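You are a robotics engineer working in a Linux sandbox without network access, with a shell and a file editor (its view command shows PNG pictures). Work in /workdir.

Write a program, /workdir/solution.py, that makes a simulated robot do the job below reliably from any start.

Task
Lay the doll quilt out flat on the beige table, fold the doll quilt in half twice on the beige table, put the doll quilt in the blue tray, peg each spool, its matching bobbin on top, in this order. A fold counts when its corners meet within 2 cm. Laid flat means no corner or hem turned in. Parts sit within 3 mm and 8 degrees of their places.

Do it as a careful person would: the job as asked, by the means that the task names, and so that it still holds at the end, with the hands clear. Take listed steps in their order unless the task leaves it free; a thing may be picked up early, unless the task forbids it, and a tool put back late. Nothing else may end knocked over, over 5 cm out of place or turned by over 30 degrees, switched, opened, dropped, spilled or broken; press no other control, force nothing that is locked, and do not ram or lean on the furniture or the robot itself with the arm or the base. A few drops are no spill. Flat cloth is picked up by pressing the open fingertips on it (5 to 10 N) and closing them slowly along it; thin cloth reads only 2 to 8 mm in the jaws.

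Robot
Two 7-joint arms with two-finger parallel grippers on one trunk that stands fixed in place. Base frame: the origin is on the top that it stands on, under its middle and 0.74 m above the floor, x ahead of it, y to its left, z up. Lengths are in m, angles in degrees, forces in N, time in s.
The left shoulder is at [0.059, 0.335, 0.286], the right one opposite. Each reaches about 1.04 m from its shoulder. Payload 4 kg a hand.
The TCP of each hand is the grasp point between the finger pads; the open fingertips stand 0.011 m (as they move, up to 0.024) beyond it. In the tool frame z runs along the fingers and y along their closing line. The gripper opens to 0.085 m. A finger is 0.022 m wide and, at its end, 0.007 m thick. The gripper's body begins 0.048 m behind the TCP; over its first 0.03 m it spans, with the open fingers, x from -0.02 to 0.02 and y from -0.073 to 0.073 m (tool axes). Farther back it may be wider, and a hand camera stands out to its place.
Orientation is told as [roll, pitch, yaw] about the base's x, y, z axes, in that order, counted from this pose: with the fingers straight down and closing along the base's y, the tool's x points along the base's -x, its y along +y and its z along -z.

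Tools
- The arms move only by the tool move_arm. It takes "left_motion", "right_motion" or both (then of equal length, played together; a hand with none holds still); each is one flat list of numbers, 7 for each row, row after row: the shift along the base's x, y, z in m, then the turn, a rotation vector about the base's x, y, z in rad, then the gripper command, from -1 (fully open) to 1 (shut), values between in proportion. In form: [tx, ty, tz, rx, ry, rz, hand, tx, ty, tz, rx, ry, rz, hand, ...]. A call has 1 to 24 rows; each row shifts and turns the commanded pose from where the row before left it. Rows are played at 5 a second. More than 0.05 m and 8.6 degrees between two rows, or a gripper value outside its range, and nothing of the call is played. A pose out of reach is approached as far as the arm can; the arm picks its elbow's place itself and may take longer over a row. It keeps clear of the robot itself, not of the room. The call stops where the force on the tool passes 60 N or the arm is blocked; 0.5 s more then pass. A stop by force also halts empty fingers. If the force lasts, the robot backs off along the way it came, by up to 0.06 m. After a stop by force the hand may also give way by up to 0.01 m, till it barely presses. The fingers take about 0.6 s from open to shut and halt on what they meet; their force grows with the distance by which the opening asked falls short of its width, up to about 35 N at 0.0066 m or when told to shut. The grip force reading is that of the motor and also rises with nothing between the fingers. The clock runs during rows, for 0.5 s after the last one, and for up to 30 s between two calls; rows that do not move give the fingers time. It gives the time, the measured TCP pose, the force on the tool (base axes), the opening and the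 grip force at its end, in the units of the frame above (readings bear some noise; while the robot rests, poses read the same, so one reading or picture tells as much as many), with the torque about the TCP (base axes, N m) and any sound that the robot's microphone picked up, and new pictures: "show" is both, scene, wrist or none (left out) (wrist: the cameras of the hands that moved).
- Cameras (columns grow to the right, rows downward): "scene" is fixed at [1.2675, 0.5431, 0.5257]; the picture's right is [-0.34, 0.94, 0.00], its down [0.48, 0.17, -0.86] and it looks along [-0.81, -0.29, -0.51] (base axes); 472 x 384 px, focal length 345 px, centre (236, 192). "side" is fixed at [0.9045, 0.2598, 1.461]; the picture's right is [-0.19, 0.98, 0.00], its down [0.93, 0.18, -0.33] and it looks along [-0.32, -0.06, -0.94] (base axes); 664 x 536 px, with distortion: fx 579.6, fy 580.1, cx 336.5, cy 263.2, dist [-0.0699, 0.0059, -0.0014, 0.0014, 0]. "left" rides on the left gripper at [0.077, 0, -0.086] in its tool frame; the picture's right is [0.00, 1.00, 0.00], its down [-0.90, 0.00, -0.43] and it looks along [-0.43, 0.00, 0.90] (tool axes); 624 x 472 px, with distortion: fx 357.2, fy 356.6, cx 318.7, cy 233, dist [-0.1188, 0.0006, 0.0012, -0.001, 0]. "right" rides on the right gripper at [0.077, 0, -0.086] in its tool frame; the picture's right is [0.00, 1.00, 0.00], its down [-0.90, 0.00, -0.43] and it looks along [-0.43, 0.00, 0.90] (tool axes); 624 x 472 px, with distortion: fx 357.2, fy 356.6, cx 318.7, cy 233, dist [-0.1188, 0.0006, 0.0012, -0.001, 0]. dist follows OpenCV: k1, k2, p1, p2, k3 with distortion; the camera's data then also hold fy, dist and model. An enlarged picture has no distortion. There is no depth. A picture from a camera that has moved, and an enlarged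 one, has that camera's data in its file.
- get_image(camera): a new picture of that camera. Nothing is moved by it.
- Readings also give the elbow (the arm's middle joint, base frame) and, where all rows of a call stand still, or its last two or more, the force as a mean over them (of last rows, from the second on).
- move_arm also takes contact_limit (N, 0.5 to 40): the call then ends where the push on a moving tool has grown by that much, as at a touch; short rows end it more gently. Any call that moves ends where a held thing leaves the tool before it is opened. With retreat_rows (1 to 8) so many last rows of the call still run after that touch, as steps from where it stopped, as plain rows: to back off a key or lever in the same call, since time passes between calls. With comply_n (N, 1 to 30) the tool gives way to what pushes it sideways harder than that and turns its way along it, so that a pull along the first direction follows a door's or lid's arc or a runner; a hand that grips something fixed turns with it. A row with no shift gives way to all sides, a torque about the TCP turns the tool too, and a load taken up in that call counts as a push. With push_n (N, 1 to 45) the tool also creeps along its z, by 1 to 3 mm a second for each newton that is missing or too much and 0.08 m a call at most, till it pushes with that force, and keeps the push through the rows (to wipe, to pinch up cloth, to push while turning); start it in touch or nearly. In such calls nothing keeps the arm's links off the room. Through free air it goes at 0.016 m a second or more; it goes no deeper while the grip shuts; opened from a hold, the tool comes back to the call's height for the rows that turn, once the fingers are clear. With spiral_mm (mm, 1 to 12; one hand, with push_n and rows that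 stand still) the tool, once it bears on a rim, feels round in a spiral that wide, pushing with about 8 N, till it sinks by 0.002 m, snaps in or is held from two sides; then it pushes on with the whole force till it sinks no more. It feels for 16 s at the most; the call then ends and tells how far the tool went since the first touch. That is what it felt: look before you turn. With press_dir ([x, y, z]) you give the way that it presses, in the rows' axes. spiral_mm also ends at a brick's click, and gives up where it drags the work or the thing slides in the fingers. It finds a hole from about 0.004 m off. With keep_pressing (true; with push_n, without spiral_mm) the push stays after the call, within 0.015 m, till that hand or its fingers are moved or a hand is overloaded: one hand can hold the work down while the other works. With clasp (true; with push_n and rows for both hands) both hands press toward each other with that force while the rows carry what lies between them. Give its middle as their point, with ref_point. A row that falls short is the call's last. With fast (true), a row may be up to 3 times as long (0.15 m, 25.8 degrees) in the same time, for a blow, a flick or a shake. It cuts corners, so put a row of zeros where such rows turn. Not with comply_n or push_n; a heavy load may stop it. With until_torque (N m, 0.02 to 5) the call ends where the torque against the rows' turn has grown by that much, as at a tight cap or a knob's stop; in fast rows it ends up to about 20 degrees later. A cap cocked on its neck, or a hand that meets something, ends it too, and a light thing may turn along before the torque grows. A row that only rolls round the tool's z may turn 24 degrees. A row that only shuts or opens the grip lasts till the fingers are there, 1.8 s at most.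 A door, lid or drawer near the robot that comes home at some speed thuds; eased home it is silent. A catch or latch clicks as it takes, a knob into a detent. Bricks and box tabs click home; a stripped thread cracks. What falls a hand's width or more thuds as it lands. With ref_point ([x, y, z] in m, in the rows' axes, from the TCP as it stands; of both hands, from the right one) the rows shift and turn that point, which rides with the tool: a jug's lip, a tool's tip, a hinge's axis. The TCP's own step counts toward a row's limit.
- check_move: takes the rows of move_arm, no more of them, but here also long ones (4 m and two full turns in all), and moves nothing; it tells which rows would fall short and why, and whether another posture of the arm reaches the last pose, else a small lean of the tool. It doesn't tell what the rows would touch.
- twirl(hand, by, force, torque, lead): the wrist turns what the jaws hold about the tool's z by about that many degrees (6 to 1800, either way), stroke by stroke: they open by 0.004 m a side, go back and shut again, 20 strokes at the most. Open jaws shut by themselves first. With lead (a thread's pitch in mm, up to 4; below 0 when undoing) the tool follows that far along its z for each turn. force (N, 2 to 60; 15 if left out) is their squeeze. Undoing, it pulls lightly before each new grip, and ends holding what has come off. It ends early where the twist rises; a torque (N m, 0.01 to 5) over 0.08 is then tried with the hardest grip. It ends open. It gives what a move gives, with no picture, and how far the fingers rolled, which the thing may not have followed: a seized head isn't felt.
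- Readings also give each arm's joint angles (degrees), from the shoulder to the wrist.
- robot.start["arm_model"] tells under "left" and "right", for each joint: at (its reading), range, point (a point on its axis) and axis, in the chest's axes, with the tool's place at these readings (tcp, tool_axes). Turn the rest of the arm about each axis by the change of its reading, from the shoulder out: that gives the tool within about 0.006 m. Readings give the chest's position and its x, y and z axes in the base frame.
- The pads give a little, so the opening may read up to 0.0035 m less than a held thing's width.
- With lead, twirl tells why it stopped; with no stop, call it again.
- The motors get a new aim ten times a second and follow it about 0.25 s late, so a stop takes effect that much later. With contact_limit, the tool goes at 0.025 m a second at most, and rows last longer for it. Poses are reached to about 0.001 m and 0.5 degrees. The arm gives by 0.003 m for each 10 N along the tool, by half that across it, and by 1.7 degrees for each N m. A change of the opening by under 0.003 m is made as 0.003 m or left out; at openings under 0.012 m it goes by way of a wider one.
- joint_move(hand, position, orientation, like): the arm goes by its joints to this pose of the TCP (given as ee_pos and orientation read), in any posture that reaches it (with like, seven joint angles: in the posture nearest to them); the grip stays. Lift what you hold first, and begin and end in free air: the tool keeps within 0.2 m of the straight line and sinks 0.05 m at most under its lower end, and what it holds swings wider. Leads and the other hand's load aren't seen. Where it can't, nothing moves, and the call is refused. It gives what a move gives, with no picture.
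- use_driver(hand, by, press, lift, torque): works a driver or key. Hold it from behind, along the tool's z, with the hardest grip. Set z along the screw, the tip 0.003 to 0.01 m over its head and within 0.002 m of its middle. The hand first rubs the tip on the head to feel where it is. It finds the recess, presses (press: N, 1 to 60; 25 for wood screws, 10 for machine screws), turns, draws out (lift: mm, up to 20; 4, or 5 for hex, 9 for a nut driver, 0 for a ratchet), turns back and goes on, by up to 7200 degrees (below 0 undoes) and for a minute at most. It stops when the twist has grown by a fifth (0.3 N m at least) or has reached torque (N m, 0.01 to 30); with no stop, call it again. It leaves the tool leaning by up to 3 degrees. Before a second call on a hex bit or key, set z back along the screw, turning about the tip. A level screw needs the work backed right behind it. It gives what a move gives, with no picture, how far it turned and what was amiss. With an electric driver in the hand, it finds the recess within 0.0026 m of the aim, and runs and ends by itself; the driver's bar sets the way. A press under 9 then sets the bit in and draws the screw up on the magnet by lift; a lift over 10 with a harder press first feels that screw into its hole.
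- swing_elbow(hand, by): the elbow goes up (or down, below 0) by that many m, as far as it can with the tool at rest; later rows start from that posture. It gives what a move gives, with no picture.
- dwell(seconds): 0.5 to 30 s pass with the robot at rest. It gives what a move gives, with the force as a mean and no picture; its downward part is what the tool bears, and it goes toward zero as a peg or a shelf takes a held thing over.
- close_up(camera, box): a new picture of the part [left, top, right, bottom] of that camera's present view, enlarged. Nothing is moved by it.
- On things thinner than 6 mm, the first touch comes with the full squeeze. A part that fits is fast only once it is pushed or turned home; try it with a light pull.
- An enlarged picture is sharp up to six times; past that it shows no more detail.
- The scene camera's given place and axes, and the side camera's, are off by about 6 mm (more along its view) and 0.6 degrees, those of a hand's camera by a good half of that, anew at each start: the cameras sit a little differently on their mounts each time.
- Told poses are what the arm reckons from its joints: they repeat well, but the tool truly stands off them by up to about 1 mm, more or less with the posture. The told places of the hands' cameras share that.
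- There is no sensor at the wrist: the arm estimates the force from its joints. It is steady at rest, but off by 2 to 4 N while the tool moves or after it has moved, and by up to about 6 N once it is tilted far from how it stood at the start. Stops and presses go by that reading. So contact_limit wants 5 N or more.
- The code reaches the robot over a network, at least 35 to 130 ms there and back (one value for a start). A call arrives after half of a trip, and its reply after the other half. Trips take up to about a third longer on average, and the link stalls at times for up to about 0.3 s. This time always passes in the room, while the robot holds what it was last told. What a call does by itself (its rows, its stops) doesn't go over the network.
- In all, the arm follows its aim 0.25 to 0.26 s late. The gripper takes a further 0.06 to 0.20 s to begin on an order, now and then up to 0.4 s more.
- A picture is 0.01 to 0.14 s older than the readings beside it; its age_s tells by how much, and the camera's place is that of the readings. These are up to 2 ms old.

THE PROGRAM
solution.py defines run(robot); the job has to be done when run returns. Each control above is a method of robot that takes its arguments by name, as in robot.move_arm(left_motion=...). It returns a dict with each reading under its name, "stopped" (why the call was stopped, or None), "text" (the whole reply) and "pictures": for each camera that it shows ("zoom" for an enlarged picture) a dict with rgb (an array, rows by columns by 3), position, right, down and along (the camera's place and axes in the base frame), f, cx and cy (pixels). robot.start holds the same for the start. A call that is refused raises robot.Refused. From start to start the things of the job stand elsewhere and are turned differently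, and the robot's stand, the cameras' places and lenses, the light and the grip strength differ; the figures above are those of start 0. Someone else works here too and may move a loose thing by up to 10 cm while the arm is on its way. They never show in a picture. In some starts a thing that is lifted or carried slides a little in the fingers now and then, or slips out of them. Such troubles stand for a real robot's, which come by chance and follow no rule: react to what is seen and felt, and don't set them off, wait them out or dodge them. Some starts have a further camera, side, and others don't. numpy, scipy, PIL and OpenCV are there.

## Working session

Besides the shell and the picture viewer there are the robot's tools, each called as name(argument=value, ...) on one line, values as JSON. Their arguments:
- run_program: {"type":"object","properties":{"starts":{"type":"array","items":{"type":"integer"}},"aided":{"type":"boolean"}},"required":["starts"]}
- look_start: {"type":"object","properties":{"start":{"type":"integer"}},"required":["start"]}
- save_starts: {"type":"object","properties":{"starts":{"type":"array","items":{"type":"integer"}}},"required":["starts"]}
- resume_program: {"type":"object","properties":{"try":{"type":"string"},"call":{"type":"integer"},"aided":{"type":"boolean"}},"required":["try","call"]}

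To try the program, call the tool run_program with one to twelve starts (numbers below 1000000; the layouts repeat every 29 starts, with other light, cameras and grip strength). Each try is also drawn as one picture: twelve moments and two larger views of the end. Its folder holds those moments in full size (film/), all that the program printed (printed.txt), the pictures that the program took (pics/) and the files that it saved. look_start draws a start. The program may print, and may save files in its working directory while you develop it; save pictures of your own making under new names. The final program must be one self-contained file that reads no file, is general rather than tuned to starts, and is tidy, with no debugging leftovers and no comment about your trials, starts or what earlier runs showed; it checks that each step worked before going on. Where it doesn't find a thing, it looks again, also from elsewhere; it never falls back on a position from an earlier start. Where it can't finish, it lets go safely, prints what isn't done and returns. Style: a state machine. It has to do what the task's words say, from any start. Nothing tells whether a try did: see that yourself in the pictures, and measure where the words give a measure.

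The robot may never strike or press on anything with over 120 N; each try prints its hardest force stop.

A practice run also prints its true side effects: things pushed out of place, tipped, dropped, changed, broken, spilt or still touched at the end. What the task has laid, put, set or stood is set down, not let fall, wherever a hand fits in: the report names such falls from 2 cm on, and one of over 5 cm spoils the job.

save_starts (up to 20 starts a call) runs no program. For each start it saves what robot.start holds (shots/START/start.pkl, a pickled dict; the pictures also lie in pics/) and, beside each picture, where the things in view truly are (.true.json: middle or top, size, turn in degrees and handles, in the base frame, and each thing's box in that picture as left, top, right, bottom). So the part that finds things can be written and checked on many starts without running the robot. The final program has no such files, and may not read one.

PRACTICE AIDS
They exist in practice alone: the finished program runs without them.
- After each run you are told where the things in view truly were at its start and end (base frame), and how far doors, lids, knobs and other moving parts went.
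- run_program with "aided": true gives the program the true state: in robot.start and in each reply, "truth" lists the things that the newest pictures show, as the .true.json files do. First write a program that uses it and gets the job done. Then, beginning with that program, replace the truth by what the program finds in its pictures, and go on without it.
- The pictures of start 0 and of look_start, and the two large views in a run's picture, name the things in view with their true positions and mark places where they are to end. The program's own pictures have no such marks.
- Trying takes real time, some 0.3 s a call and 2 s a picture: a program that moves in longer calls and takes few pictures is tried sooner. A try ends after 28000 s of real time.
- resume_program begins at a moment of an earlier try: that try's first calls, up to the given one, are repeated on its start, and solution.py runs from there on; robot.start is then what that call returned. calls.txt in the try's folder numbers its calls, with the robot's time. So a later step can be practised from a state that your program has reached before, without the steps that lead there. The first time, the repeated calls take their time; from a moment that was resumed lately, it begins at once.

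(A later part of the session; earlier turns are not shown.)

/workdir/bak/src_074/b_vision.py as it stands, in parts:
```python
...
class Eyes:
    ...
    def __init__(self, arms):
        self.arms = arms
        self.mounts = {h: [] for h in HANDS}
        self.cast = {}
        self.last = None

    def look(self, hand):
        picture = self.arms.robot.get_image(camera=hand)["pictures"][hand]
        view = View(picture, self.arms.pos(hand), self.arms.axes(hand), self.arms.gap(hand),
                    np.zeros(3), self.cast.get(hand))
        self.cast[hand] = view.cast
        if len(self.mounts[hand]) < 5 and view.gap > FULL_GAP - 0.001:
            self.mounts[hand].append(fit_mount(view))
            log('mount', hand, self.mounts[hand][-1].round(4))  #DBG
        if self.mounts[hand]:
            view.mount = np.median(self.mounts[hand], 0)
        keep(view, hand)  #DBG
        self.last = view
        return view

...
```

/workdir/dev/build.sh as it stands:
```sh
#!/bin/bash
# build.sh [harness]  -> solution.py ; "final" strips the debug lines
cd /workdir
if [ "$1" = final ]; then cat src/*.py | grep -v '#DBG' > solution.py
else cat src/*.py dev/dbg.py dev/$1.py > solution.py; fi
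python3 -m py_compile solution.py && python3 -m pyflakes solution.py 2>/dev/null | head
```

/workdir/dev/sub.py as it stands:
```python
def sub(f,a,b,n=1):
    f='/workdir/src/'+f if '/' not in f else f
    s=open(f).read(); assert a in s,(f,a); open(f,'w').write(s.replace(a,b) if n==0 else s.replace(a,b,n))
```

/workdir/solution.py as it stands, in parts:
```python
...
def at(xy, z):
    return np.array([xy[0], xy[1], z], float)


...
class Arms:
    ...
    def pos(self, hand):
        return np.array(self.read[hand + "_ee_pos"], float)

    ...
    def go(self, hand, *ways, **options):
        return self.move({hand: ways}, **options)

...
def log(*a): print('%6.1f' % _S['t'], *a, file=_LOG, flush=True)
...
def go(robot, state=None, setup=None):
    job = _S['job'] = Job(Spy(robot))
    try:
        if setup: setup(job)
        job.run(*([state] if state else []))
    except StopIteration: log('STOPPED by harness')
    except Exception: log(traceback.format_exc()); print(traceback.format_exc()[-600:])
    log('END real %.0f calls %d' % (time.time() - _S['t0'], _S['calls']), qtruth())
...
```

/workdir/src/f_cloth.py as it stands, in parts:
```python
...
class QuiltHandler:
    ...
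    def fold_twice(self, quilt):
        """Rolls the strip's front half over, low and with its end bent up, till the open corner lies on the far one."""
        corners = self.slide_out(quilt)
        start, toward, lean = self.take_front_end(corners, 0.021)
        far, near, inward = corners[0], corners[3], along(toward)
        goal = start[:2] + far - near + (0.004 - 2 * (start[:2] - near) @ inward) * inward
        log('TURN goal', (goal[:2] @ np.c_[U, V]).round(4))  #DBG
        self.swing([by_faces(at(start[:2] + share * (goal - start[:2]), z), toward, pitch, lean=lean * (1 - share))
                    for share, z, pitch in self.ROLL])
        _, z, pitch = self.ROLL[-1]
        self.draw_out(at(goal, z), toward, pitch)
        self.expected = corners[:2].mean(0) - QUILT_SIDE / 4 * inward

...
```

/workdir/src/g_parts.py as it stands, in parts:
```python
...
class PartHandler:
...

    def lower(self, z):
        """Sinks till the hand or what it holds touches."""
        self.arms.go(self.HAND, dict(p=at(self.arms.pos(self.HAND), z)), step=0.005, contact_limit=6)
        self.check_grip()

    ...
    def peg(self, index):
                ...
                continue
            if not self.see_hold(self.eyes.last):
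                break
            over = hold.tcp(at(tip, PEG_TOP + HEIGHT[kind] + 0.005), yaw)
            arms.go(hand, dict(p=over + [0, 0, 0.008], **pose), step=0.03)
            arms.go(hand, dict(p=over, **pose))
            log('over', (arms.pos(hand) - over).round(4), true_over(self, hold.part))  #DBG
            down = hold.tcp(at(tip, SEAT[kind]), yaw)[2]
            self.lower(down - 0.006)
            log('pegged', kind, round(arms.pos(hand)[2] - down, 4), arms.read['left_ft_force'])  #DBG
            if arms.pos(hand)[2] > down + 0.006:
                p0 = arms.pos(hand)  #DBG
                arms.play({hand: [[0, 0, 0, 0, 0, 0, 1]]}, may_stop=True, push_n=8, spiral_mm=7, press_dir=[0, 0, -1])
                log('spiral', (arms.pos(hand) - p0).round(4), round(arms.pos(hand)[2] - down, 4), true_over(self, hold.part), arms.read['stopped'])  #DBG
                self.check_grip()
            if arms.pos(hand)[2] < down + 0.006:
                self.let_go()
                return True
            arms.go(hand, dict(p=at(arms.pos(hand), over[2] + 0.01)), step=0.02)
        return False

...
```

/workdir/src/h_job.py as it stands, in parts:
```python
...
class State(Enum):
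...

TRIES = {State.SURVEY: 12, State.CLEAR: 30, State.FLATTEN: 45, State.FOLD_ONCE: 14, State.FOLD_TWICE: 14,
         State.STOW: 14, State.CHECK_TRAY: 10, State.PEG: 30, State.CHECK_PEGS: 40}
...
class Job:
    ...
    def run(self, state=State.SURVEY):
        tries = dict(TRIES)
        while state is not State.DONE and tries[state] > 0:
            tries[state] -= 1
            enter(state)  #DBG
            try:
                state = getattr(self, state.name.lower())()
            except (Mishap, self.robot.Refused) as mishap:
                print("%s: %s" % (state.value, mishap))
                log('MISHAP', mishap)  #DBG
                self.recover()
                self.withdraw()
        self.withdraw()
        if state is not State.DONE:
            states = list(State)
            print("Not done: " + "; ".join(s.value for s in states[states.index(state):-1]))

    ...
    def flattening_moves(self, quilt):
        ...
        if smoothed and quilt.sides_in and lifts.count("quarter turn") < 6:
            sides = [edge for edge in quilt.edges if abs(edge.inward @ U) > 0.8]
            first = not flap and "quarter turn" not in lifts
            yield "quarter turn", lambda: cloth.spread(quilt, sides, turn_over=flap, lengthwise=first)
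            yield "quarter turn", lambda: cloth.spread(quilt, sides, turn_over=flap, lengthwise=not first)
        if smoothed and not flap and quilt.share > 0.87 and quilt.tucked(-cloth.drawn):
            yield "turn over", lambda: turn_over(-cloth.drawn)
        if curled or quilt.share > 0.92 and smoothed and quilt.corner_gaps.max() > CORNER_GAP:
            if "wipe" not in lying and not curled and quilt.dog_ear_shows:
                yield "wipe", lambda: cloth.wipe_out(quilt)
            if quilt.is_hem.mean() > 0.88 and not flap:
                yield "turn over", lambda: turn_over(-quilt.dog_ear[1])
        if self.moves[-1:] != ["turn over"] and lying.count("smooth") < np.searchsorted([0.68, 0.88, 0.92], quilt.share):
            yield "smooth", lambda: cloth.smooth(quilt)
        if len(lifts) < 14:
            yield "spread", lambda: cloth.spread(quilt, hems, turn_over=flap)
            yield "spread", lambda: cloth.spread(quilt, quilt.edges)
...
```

```bash
cd /workdir && grep -l Traceback runs/0[5-8]*/log.txt | while read f; do echo $f $(grep -A30 Traceback $f | grep -E "^[A-Za-z_.<>]+(Error|Mishap|error|Refused)" | head -1 | cut -c1-100); done | tail -30; cat src/b_vision.py src/c_things.py
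```

```text
runs/050_start23/log.txt <run_path>.Mishap: the right hand falls short
runs/054_start23/log.txt <run_path>.Mishap: the right hand falls short
runs/058_start23/log.txt <run_path>.Mishap: the left hand falls short
runs/061_start23/log.txt <run_path>.Mishap: stopped in row 5 (right hand): the arm was blocked (hand on something outside); t
runs/065_start23/log.txt
runs/078_start51/log.txt <run_path>.Mishap: a corner of the quilt doesn't show
runs/080_start53/log.txt TypeError: can't multiply sequence by non-int of type 'numpy.bool'
runs/080_start54/log.txt TypeError: can't multiply sequence by non-int of type 'numpy.bool'
runs/080_start55/log.txt TypeError: can't multiply sequence by non-int of type 'numpy.bool'
runs/080_start56/log.txt TypeError: can't multiply sequence by non-int of type 'numpy.bool'
runs/080_start57/log.txt TypeError: can't multiply sequence by non-int of type 'numpy.bool'
runs/080_start58/log.txt TypeError: can't multiply sequence by non-int of type 'numpy.bool'
runs/080_start59/log.txt TypeError: can't multiply sequence by non-int of type 'numpy.bool'
runs/080_start60/log.txt TypeError: can't multiply sequence by non-int of type 'numpy.bool'
runs/080_start61/log.txt TypeError: can't multiply sequence by non-int of type 'numpy.bool'
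runs/080_start62/log.txt TypeError: can't multiply sequence by non-int of type 'numpy.bool'
runs/080_start64/log.txt TypeError: can't multiply sequence by non-int of type 'numpy.bool'


# ---------------------------------------------------------------------------- cameras

def sample(image, xy):
    """Reads an image between its pixels, at an array of (column, row) pairs."""
    flat = np.asarray(xy, np.float32).reshape(-1, 2)
    padded = np.resize(flat, (1 + len(flat) // 1024, 1024, 2))
    values = cv2.remap(image, padded, None, cv2.INTER_LINEAR, borderMode=cv2.BORDER_REPLICATE)
    return values.reshape(-1, *image.shape[2:])[:len(flat)].reshape(np.shape(xy)[:-1] + image.shape[2:])


def hsv(rgb):
    """Hue in degrees, saturation, and brightness as a share of the table's."""
    h, s, v = cv2.cvtColor(np.asarray(rgb, np.float32).reshape(-1, 1, 3), cv2.COLOR_RGB2HSV).T
    return tuple(c.reshape(np.shape(rgb)[:-1]) for c in (h, s, v / TABLE_RGB[0]))


def chroma(rgb):
    return rgb / np.maximum(rgb.sum(-1, keepdims=True), 1.0)


def disc(radius):
    return cv2.getStructuringElement(cv2.MORPH_ELLIPSE, (2 * int(radius) + 1,) * 2)


def morph(mask, operation, radius):
    return cv2.morphologyEx(mask.astype(np.uint8), operation, disc(max(radius, 1))) > 0


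@dataclass
class Plan:
    """A picture redrawn as seen from straight above, true to scale at one height."""
    points: np.ndarray
    rgb: np.ndarray
    seen: np.ndarray
    step: float

    def xy(self, pixels):
        return self.points[0, 0, :2] + np.asarray(pixels, float) * self.step

    def pixel(self, xy):
        return (np.asarray(xy)[..., :2] - self.points[0, 0, :2]) / self.step


class View:
    """A hand camera's picture, with its colours balanced on the table's."""

    def __init__(self, picture, tcp, tool, gap, mount, cast):
        self.picture, self.tcp, self.tool, self.gap, self.mount = picture, tcp, tool, gap, mount
        self.axes = np.array([picture[k] for k in ("right", "down", "along")], float)
        self.focal = np.array([picture["f"], picture.get("fy", picture["f"])])
        self.middle = np.array([picture["cx"], picture["cy"]])
        self.rgb = picture["rgb"].astype(np.float32)
        self.cast = self.table_colour(cast)
        self.rgb *= (TABLE_RGB / self.cast).astype(np.float32)

    @property
    def origin(self):
        return np.array(self.picture["position"]) + self.tool @ self.mount

    def bearings(self, points):
        local = (points - self.origin) @ self.axes.T
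        return local[..., :2] / np.maximum(local[..., 2:], 1e-3)

    def pixels(self, points):
        n = np.clip(self.bearings(points), -1.3, 1.3)
        k1, k2, p1, p2, k3 = self.picture.get("dist", [0.0] * 5)
        x, y, r2 = n[..., 0], n[..., 1], (n**2).sum(-1)
        radial = 1 + r2 * (k1 + r2 * (k2 + r2 * k3))
        bent = np.stack([x * radial + 2 * p1 * x * y + p2 * (r2 + 2 * x * x),
                         y * radial + 2 * p2 * x * y + p1 * (r2 + 2 * y * y)], -1)
        return bent * self.focal + self.middle

    def colours(self, points):
        return sample(self.rgb, self.pixels(points))

    def sees(self, points):
        """Which points lie in the picture and aren't behind the camera's own fingers."""
        corners = np.array(np.meshgrid([-1, 1], [-1, 1], [-1, 1])).reshape(3, -1).T
        hidden = np.zeros((600, 600), np.uint8)
        for middle, half in hand_boxes(self.gap)[:7]:
            outline = self.bearings(self.tcp + (middle + corners * (half + 0.0015)) @ self.tool.T)
            cv2.fillConvexPoly(hidden, cv2.convexHull((outline * 200 + 300).astype(np.int32)), 255)
        n, px = self.bearings(points), self.pixels(points)
        inside = ((px > 1) & (px < np.array(self.rgb.shape[1::-1]) - 2) & (abs(n) < 1.2)).all(-1)
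        return inside & (sample(hidden, np.clip(n, -1.4, 1.4) * 200 + 300) == 0)

    def table_colour(self, cast):
        """The table's colour in this picture; cast is what it was in the camera's last one."""
        ground = self.grid(self.origin[:2], 1.2 * self.origin[2], 0.0, self.origin[2] / 40)
        colours = self.colours(ground[self.sees(ground) & on_table(ground, 0.01)])
        if cast is None:
            cast = np.median(colours, 0)
        for tolerance in (0.03, 0.015):
            alike = colours[np.linalg.norm(chroma(colours) - chroma(cast), axis=-1) < tolerance]
            if len(alike) > 150:
                cast = np.median(alike, 0)
        return cast

    @staticmethod
    def grid(centre, half, z, step):
        ticks = np.arange(-half, half + step / 2, step)
        x, y = np.meshgrid(centre[0] + ticks, centre[1] + ticks)
        return np.stack([x, y, np.full_like(x, z)], -1)

    def plan(self, centre, half, z, step):
        points = self.grid(centre, half, z, step)
        return Plan(points, self.colours(points), self.sees(points), step)

    def overview(self, z):
        """A coarse plan of about all that the picture shows."""
        return self.plan(self.slide(self.origin + self.axes[2], z), 0.85 * self.origin[2], z, 0.002)

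    def slide(self, point, z):
        """Where the line of sight through a point meets another height."""
        ray = point - self.origin
        return self.origin + ray * (z - self.origin[2]) / ray[2]


def fit_mount(view):
    """How far the camera sits from its told place, found from the outline of the open fingers."""
    edge, outward = [], []
    for side in (-1, 1):
        corners = view.tcp + (FINGER_OUTLINE * [1, side, 1]) @ view.tool.T
        for a, b in zip(corners, corners[1:]):
            edge += [a + (b - a) * t for t in np.linspace(0.2, 0.8, 10)]
            outward += [side * across(unit(view.pixels(b) - view.pixels(a)))] * 10
    edge, outward = np.array(edge), np.array(outward)
    light = cv2.GaussianBlur(view.rgb.max(2), (0, 0), 0.8)

    def contrast(shifts_mm, width):
        pixels = view.pixels(edge - (0.001 * shifts_mm @ view.tool.T)[..., None, :])
        step = sample(light, pixels + outward * width) - sample(light, pixels - outward * width)
        return np.sqrt(np.maximum(step, 0) + 5).mean(-1)

    shifts = np.array(np.meshgrid(*[np.arange(-14, 14.1, 0.7)] * 3)).reshape(3, -1).T
    best = shifts[contrast(shifts, 1.5).argmax()]
    fine = best + shifts[abs(shifts).max(1) < 7.1] / 6
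    return view.mount + 0.001 * fine[contrast(fine, 0.7).argmax()]


def triangulate(sightings):
    """The point nearest to the lines of sight (view, point), and by how much they miss it."""
    flats = [np.eye(3) - np.outer(*[unit(p - view.origin)] * 2) for view, p in sightings]
    point = np.linalg.solve(sum(flats), sum(f @ p for f, (_, p) in zip(flats, sightings)))
    return point, max(norm(f @ (point - p)) for f, (_, p) in zip(flats, sightings))


def fit_rect(plan, mask, size, least):
    """The rectangle of this size that best covers the mask.

    None if the mask fills under least of it, or if much of it lies outside the picture.
    """
    if (mask & plan.seen).sum() * plan.step**2 < least * size[0] * size[1]:
        return None
    reach = int(np.hypot(*size) / 2 / plan.step) + 4
    solid = cv2.blur((mask & plan.seen).astype(np.float32), (reach, reach), borderType=cv2.BORDER_CONSTANT)
    window = tuple(slice(max(i - 2 * reach, 0), i + 2 * reach) for i in np.unravel_index(solid.argmax(), solid.shape))
    plan, mask = Plan(plan.points[window], plan.rgb[window], plan.seen[window], plan.step), mask[window]
    weight = np.where(plan.seen, np.where(mask, 1.0, -0.5), 0.0).astype(np.float32)
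    offsets = View.grid((0, 0), reach * plan.step, 0, plan.step)

    def best_at(angle):
        depth = Rect(np.zeros(2), angle, size).distance(offsets) / plan.step
        kernel = (1.5 * np.clip(0.5 - depth, 0, 1) - 0.5 * np.clip(3.5 - depth, 0, 1)).astype(np.float32)
        fit = cv2.filter2D(weight, -1, kernel, borderType=cv2.BORDER_CONSTANT)
        _, score, _, pixel = cv2.minMaxLoc(fit)
        return score, angle, pixel

    _, angle, _ = max(map(best_at, range(0, 180, 6)))
    _, angle, pixel = max(map(best_at, np.arange(angle - 4, angle + 5)))
    rect = Rect(plan.xy(pixel), float(angle), size)
    seen = plan.seen & (rect.distance(plan.points) < 0)
    cells = size[0] * size[1] / plan.step**2
    return rect if (mask & seen).sum() > least * cells and seen.sum() > 0.85 * cells else None


def camera_at(point, yaw, lean):
    """The way point of an open hand that has its camera at a point."""
    tilt = leaning(yaw, lean)
    return dict(p=point - tool_axes(yaw, tilt) @ CAMERA_IN_TOOL, yaw=yaw, tilt=tilt, gap=FULL_GAP)


class Eyes:
    """Takes pictures with the hand cameras; the first few of each also calibrate it."""

    def __init__(self, arms):
        self.arms = arms
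        self.mounts = {h: [] for h in HANDS}
        self.cast = {}
        self.last = self.last_hand = None

    def look(self, hand):
        picture = self.arms.robot.get_image(camera=hand)["pictures"][hand]
        view = View(picture, self.arms.pos(hand), self.arms.axes(hand), self.arms.gap(hand),
                    np.zeros(3), self.cast.get(hand))
        self.cast[hand] = view.cast
        if len(self.mounts[hand]) < 5 and view.gap > FULL_GAP - 0.001:
            self.mounts[hand].append(fit_mount(view))
            log('mount', hand, self.mounts[hand][-1].round(4))  #DBG
        if self.mounts[hand]:
            view.mount = np.median(self.mounts[hand], 0)
        keep(view, hand)  #DBG
        self.last, self.last_hand = view, hand
        return view

    def enlarge(self, point, half):
        """An enlarged part of the last picture, so far round a point."""
        view = self.last
        middle, reach = view.pixels(point), half * view.focal[0] / norm(point - view.origin)
        box = np.clip([middle - reach, middle + reach], 0, view.rgb.shape[1::-1]).astype(int)
        picture = self.arms.robot.close_up(camera=self.last_hand, box=box.ravel().tolist())["pictures"]["zoom"]
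        view = View(picture, view.tcp, view.tool, view.gap, view.mount, view.cast)
        keep(view, 'zoom')  #DBG
        return view

    def look_down(self, hand, xy, height, yaw=None):
        """Takes a picture of a spot, with open fingers, from as nearly straight above as the arm can."""
        for yaw in [yaw] * (yaw is not None) + [easy_yaw(hand, xy)]:
            for slant in sorted(range(-20, 31, 2), key=abs):
                way = camera_at(at(xy + height * np.tan(np.radians(slant)) * along(yaw), height), yaw, CAMERA_PITCH + slant)
                if in_reach(hand, way["p"], yaw, way["tilt"]):
                    self.arms.travel(hand, **way, height=min(way["p"][2], 0.15))
                    if way["p"][2] > 0.2:
                        self.arms.straighten(hand)
                    return self.look(hand)
        raise Mishap("the camera can't be brought over the spot")


# ---------------------------------------------------------------------------- rigid things

TRAY_SIZE, TRAY_RIM = (0.245, 0.245), 0.04
BOARD_SIZE, BOARD_TOP = (0.19, 0.11), 0.008
STAND_SIZE, STAND_TOP = (0.14, 0.07), 0.021
PEG_OFFSET, PEG_TOP, PEG_CHAMFER = 0.034, 0.083, 0.002
RADIUS = {"spool": 0.0139, "bobbin": 0.0099}
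HEIGHT = {"spool": 0.044, "bobbin": 0.012}
SEAT = {"spool": STAND_TOP + HEIGHT["spool"], "bobbin": STAND_TOP + sum(HEIGHT.values())}
HOLE_RADIUS = 0.0034
HUE = {"teal": 178.0, "orange": 22.0}


@dataclass
class Part:
    """A spool or bobbin. top is the middle of its upper face, or of its ridge if it is askew."""
    kind: str
    colour: str
    top: np.ndarray
    lies_along: float = None

    @property
    def upright(self):
        return self.lies_along is None

    def body(self):
        """Points on its surface."""
        ring = np.array([along(a) for a in range(0, 360, 30)]) * RADIUS[self.kind]
        if not self.upright and self.kind == "spool":
            ring = Rect(np.zeros(2), self.lies_along, (HEIGHT["spool"], 2 * RADIUS["spool"])).grid(0.007)
        return np.array([at(self.top[:2] + r, z) for r in ring for z in np.arange(self.top[2], 0, -0.006)])


def thread_masks(rgb):
    h, s, v = hsv(rgb)
    return {"teal": (abs(h - HUE["teal"]) < 17) & (s > 0.42) & (v > 0.15),
            "orange": (abs(h - HUE["orange"]) < 8) & (s > 0.68) & (v > 0.35)}


def tray_blue(rgb):
    h, s, _ = hsv(rgb)
    return (abs(h - 200) < 12) & (s > 0.2)


def find_tray(view):
    plan = view.overview(TRAY_RIM)
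    blue = morph(tray_blue(plan.rgb) & plan.seen, cv2.MORPH_OPEN, 1)
    labels, count = ndimage.label(morph(blue, cv2.MORPH_CLOSE, 2))
    if not count:
        return None
    blue = ndimage.binary_fill_holes(labels == 1 + np.bincount(labels.ravel())[1:].argmax())
    return fit_rect(plan, blue, TRAY_SIZE, 0.45)


def find_stand(view):
    plan = view.overview(STAND_TOP)
    h, s, v = hsv(plan.rgb)
    return fit_rect(plan, (abs(h - 21) < 10) & (s > 0.3) & (s < 0.7) & (v < 0.85), STAND_SIZE, 0.55)


def find_board(view):
    plan = view.overview(BOARD_TOP)
    h, s, v = hsv(plan.rgb)
    felt = ((abs(h - 215) < 50) | (s < 0.06)) & (s < 0.3) & (v < 0.85) & on_table(plan.points)
    return fit_rect(plan, felt, BOARD_SIZE, 0.6)


def peg_places(stand):
    return [stand.centre + side * PEG_OFFSET * along(stand.angle) for side in (-1, 1)]


def find_peg_tip(view, near):
    """The bright tip of a bare peg, seen against the brown stand."""
    plan = view.plan(near, 0.012, PEG_TOP - PEG_CHAMFER, 0.0002)
    blue = cv2.GaussianBlur(plan.rgb[..., 2], (0, 0), 1.5)
    labels, count = ndimage.label(blue > np.median(blue) + 32)
    for label in range(1, count + 1):
        rows, columns = np.nonzero(labels == label)
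        middle, radius = cv2.minEnclosingCircle(np.c_[columns, rows].astype(np.float32))
        if 0.0018 < radius * plan.step < 0.0034 and len(rows) > 1.8 * radius**2:
            return plan.xy(middle)
    return None


def fit_face(view, guess, radii, spread, rise=0.0):
    """Fits level, concentric circles to the edges in the picture.

    Their middle is sought within spread of the guess, and within rise of its height. Gives the
    middle and the share of the outer circle along which there is an edge.
    """
    rays = np.array([at(along(a), 0) for a in range(0, 360, 10)])
    width = max(0.0004, norm(guess - view.origin) / view.focal[0])
    inner, outer = (np.concatenate([rays * (r + side * width) for r in radii]) for side in (-1, 1))

    def edges(middles):
        a, b = (view.colours(middles[..., None, :] + ring) for ring in (inner, outer))
        return np.linalg.norm(a - b, axis=-1) / (a.max(-1) + b.max(-1) + 30)

    for step, half, up in ((0.0006, spread, rise), (0.00015, 0.00075, min(rise, 0.0015))):
        heights = guess[2] + np.linspace(-up, up, 2 * int(up / step / 3) + 1)
        middles = np.concatenate([View.grid(view.slide(guess, z), half, z, step).reshape(-1, 3) for z in heights])
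        guess = middles[np.sqrt(edges(middles)).mean(-1).argmax()]
    return guess, float((edges(guess)[:len(rays)] > 0.07).mean())


def face_colours(view, kind, top):
    return view.colours(top + np.array([at(along(a), 0) * r * RADIUS[kind] for a in range(0, 360, 20) for r in (0.6, 0.7)]))


def part_colour(view, kind, top):
    """The colour of a bobbin's face or of a spool's thread, or None where it doesn't show."""
    if kind == "bobbin":
        h, s, v = hsv(np.median(face_colours(view, kind, top), 0))
        return next((name for name, hue in HUE.items() if abs(wrap(h - hue)) < 14 and s > 0.17 and v > 0.4), None)
    facing = heading(view.origin - top)
    side = np.array([top + at(0.0125 * along(facing + a), -depth)
                     for a in range(-40, 41, 20) for depth in np.arange(0.012, 0.04, 0.003)])
    shares = {name: (mask & view.sees(side)).mean() for name, mask in thread_masks(view.colours(side)).items()}
    name = max(shares, key=shares.get)
    return name if shares[name] > 0.2 else None


def find_upright(view, kind, near, half, z):
    """Parts of one kind whose upper face, a plain disc with a dark hole, is at about height z."""
    plan = view.plan(near, half, z, 0.001 if half > 0.05 else 0.0005)
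    light = plan.rgb.max(2) + 10
    dark = 1 - (cv2.GaussianBlur(light, (0, 0), 0.0016 / plan.step) / cv2.GaussianBlur(light, (0, 0), 0.0045 / plan.step))
    spots = (dark > 0.1) & (dark == cv2.dilate(dark, disc(0.005 / plan.step))) & plan.seen
    parts = []
    for spot in plan.points[spots & on_table(plan.points, -0.02)]:
        face = face_colours(view, kind, spot)
        usual = np.median(face, 0)
        _, s, v = hsv(usual)
        fits = (s < 0.17 and v > 0.7) if kind == "spool" else part_colour(view, kind, spot)
        if not fits or np.percentile(np.linalg.norm(face - usual, axis=1), 85) > 0.13 * norm(usual):
            continue
        top, share = fit_face(view, spot, (RADIUS[kind], HOLE_RADIUS), 0.0012, 0.012)
        top = view.slide(top, z)
        if share > 0.7:
            parts.append(Part(kind, part_colour(view, kind, top), top))
    return parts


def find_askew(view, near, half, upright):
    """Patches of thread colour that no upright part accounts for: parts that lie or lean."""
    plan = view.plan(near, half, 0.014, 0.001)
    parts = []
    for colour, mask in thread_masks(plan.rgb).items():
        mask = morph(morph(mask & plan.seen, cv2.MORPH_CLOSE, 2), cv2.MORPH_OPEN, 3)
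        labels, count = ndimage.label(ndimage.binary_fill_holes(mask & on_table(plan.points, -0.02)))
        for label in range(1, count + 1):
            points = plan.points[labels == label]
            middle, size, angle = cv2.minAreaRect(points[:, :2].astype(np.float32) * 1000)
            middle, length, width = np.array(middle) / 1000, max(size) / 1000, min(size) / 1000
            angle += 90 * (size[1] > size[0])
            shadows = [view.slide(p.top - [0, 0, drop * HEIGHT[p.kind]], 0.014)[:2]
                       for p in upright for drop in (0, 0.5, 1)]
            if (any(norm(middle - s) < 0.016 for s in shadows) or len(points) * 1e-6 < 0.65 * length * width
                    or not view.sees(View.grid(middle, 0.03, 0.014, 0.03)).all()):
                continue
            if 0.031 < length < 0.046 and 0.021 < width < 0.032:
                parts.append(Part("spool", colour, at(middle, 2 * RADIUS["spool"]), angle))
            elif 0.016 < length < 0.029 and 0.009 < width < 0.024:
                parts.append(Part("bobbin", colour, at(middle, 0.018), angle + 90))
    return parts


def find_parts(view, near, half):
    upright = [part for kind in RADIUS for part in find_upright(view, kind, near, half, HEIGHT[kind] + BOARD_TOP / 2)]
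    return upright + find_askew(view, near, half, upright)
```

```bash
cd /workdir && cp -r src bak/src_086 && cat > /tmp/e.py <<'EOF'
exec(open('dev/sub.py').read())
B='src/b_vision.py'; Q='src/d_quilt.py'; F='src/f_cloth.py'; G='src/g_parts.py'; H='src/h_job.py'
s=open(B).read()
a=s.index('    def enlarge'); b=s.index('    def look_down'); open(B,'w').write(s[:a]+s[b:])
sub(B,'self.last = self.last_hand = None','self.last = None')
sub(B,'self.last, self.last_hand = view, hand','self.last = view')
sub(F,'(0.004 - 2 * (start','(0.0065 - 2 * (start')
sub(G,'''    def lower(self, z):
        """Sinks till the hand or what it holds touches."""
        self.arms.go(self.HAND, dict(p=at(self.arms.pos(self.HAND), z)), step=0.005, contact_limit=6)''','''    def lower(self, z, force=6):
        """Sinks till the hand or what it holds touches."""
        self.arms.go(self.HAND, dict(p=at(self.arms.pos(self.HAND), z)), step=0.005, contact_limit=force)''')
sub(G,'''            self.lower(down - 0.006)
            log('pegged', kind, round(arms.pos(hand)[2] - down, 4), arms.read['left_ft_force'])  #DBG
''','''            self.lower(down - 0.006)
            log('pegged', kind, round(arms.pos(hand)[2] - down, 4), arms.read['left_ft_force'])  #DBG
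            if arms.pos(hand)[2] > down + 0.006:
                self.lower(down - 0.004, force=9)
                log('pushed', kind, round(arms.pos(hand)[2] - down, 4), arms.read['left_ft_force'])  #DBG
''')
sub(H,'''if "wipe" not in lying and not curled and quilt.dog_ear_shows:''','''if lying.count("wipe") < 3 and not curled and quilt.dog_ear_shows:''')
sub(H,'''TRIES = {State.SURVEY: 12, State.CLEAR: 30, State.FLATTEN: 45, State.FOLD_ONCE: 14, State.FOLD_TWICE: 14,''','''TRIES = {State.SURVEY: 12, State.CLEAR: 30, State.FLATTEN: 75, State.FOLD_ONCE: 14, State.FOLD_TWICE: 14,''')
sub(H,'except (Mishap, self.robot.Refused) as mishap:','except (Mishap, self.robot.Refused, ValueError) as mishap:')
EOF
python3 /tmp/e.py && dev/build.sh final && wc solution.py && grep -n "PAR\|log(\|mark(\|show(\|DBG\|_S\[" solution.py; python3 - <<'EOF'
import re,ast
s=open('/workdir/solution.py').read()
t=ast.parse(s)
names=set()
for n in ast.walk(t):
    if isinstance(n,(ast.FunctionDef,ast.ClassDef)): names.add(n.name)
    if isinstance(n,ast.Name) and isinstance(n.ctx,ast.Store) and n.id.isupper(): names.add(n.id)
    if isinstance(n,ast.Attribute) and isinstance(n.ctx,ast.Store): names.add(n.attr)
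print([n for n in names if len(re.findall(r'\b'+n+r'\b',s))<2])
print(max(map(len,s.split('\n'))), sum(len(l)>130 for l in s.split('\n')))
EOF
grep -h "pegged\|spiral" runs/08[2-6]*/log.txt | awk '{ if ($2=="spiral" || ($4+0)>0.005) print substr($0,1,120)}'
```

```text
  2061  12251 103000 solution.py
20:PARKING = {"left": np.array([0.46, 0.53, 0.25]), "right": np.array([0.46, -0.36, 0.25])}
282:        p = PARKING[hand]
1811:PART_KEYS = [(colour, kind) for colour in ("orange", "teal") for kind in ("spool", "bobbin")]
1860:        return [key for key in PART_KEYS if key not in self.scene.parts and key not in self.scene.pegged]
2034:        key = next(key for key in PART_KEYS if key not in scene.pegged)
2041:        index = PART_KEYS.index(key) // 2
2052:        keys = [key for key in pegged if key[1] == "bobbin"] if len(pegged) == len(PART_KEYS) else list(pegged)[-1:]
2057:        return State.DONE if len(pegged) == len(PART_KEYS) else State.PEG
['survey', 'check_tray', 'check_pegs']
145 18
 876.5 pegged bobbin 0.0179 [0.3, 0.8, 2.3]
 880.8 spiral [-0.0036  0.0011 -0.0179] -0.0 (array([-0.4, -0.1]), ([0.065, 0.077], 0)) stopped in row 1 (left hand): it
 924.1 pegged bobbin 0.0133 [-2.6, 1.7, 2.9]
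 928.2 spiral [-0.0006 -0.0004 -0.0146] -0.0013 (array([ 0.2, -0.4]), ([0.067, 0.079], 0)) stopped in row 1 (left hand):
 287.6 pegged spool 0.0602 [1.2, 1.0, 3.1]
 308.4 spiral [ 0.0043  0.0064 -0.0608] -0.0006 (array([ 0.2, -1.1]), ([0.021, 0.065], 0)) None
 311.3 pegged bobbin 0.0221 [0.5, 0.5, -0.6]
 314.4 spiral [ 0.0003  0.0008 -0.018 ] 0.0041 (array([-0.4,  0.9]), ([0.065, 0.077], 0)) stopped in row 1 (left hand): 
 451.7 pegged bobbin 0.0161 [0.9, 0.8, 4.1]
 469.9 spiral [-0.007   0.0042 -0.0166] -0.0005 (array([-0. ,  0.6]), ([0.065, 0.077], 0)) None
 975.8 pegged spool 0.0607 [-1.0, -1.7, 1.4]
 982.0 spiral [-0.0008 -0.0005 -0.0606] 0.0001 None stopped in row 1 (left hand): it sank and bears again, or is held fr
1002.0 pegged bobbin 0.016 [-0.9, -0.3, 0.3]
1020.2 spiral [ 0.0056  0.0068 -0.0164] -0.0004 None None
 400.6 pegged spool 0.0612 [-1.7, 1.5, 1.5]
 407.3 spiral [-0.0016 -0.0001 -0.0613] -0.0001 None stopped in row 1 (left hand): it sank and bears again, or is held f
 436.8 pegged spool 0.0599 [-0.3, -1.8, 4.9]
 442.8 spiral [ 0.001  -0.0001 -0.0598] 0.0001 None stopped in row 1 (left hand): it sank and bears again, or is held fr
 462.3 pegged bobbin 0.0163 [2.1, -0.7, 2.3]
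 480.5 spiral [ 0.0063  0.0084 -0.0163] -0.0 None None
 630.4 pegged spool 0.0596 [0.0, -0.4, 1.8]
 637.1 spiral [-0.0006 -0.0005 -0.0598] -0.0002 None stopped in row 1 (left hand): it sank and bears again, or is held f
 415.4 pegged spool 0.0601 [-0.1, 0.5, 2.2]
 436.4 spiral [-0.0069 -0.0043 -0.0603] -0.0002 None None
```

```bash
cd /workdir && timeout 400 python3 dev/smoke.py 083_start79 - ; dev/build.sh final; cp solution.py bak/final_087.py; python3 -c "
import runpy; m=runpy.run_path('solution.py'); print(m['run'])"
```

```text
Counter({'smooth': 45, 'spread': 34, 'press': 10, 'turn over': 8, 'tow': 5, 'stretch': 4, 'quarter turn': 4})
<function run at 0x7fedb8302480>
```

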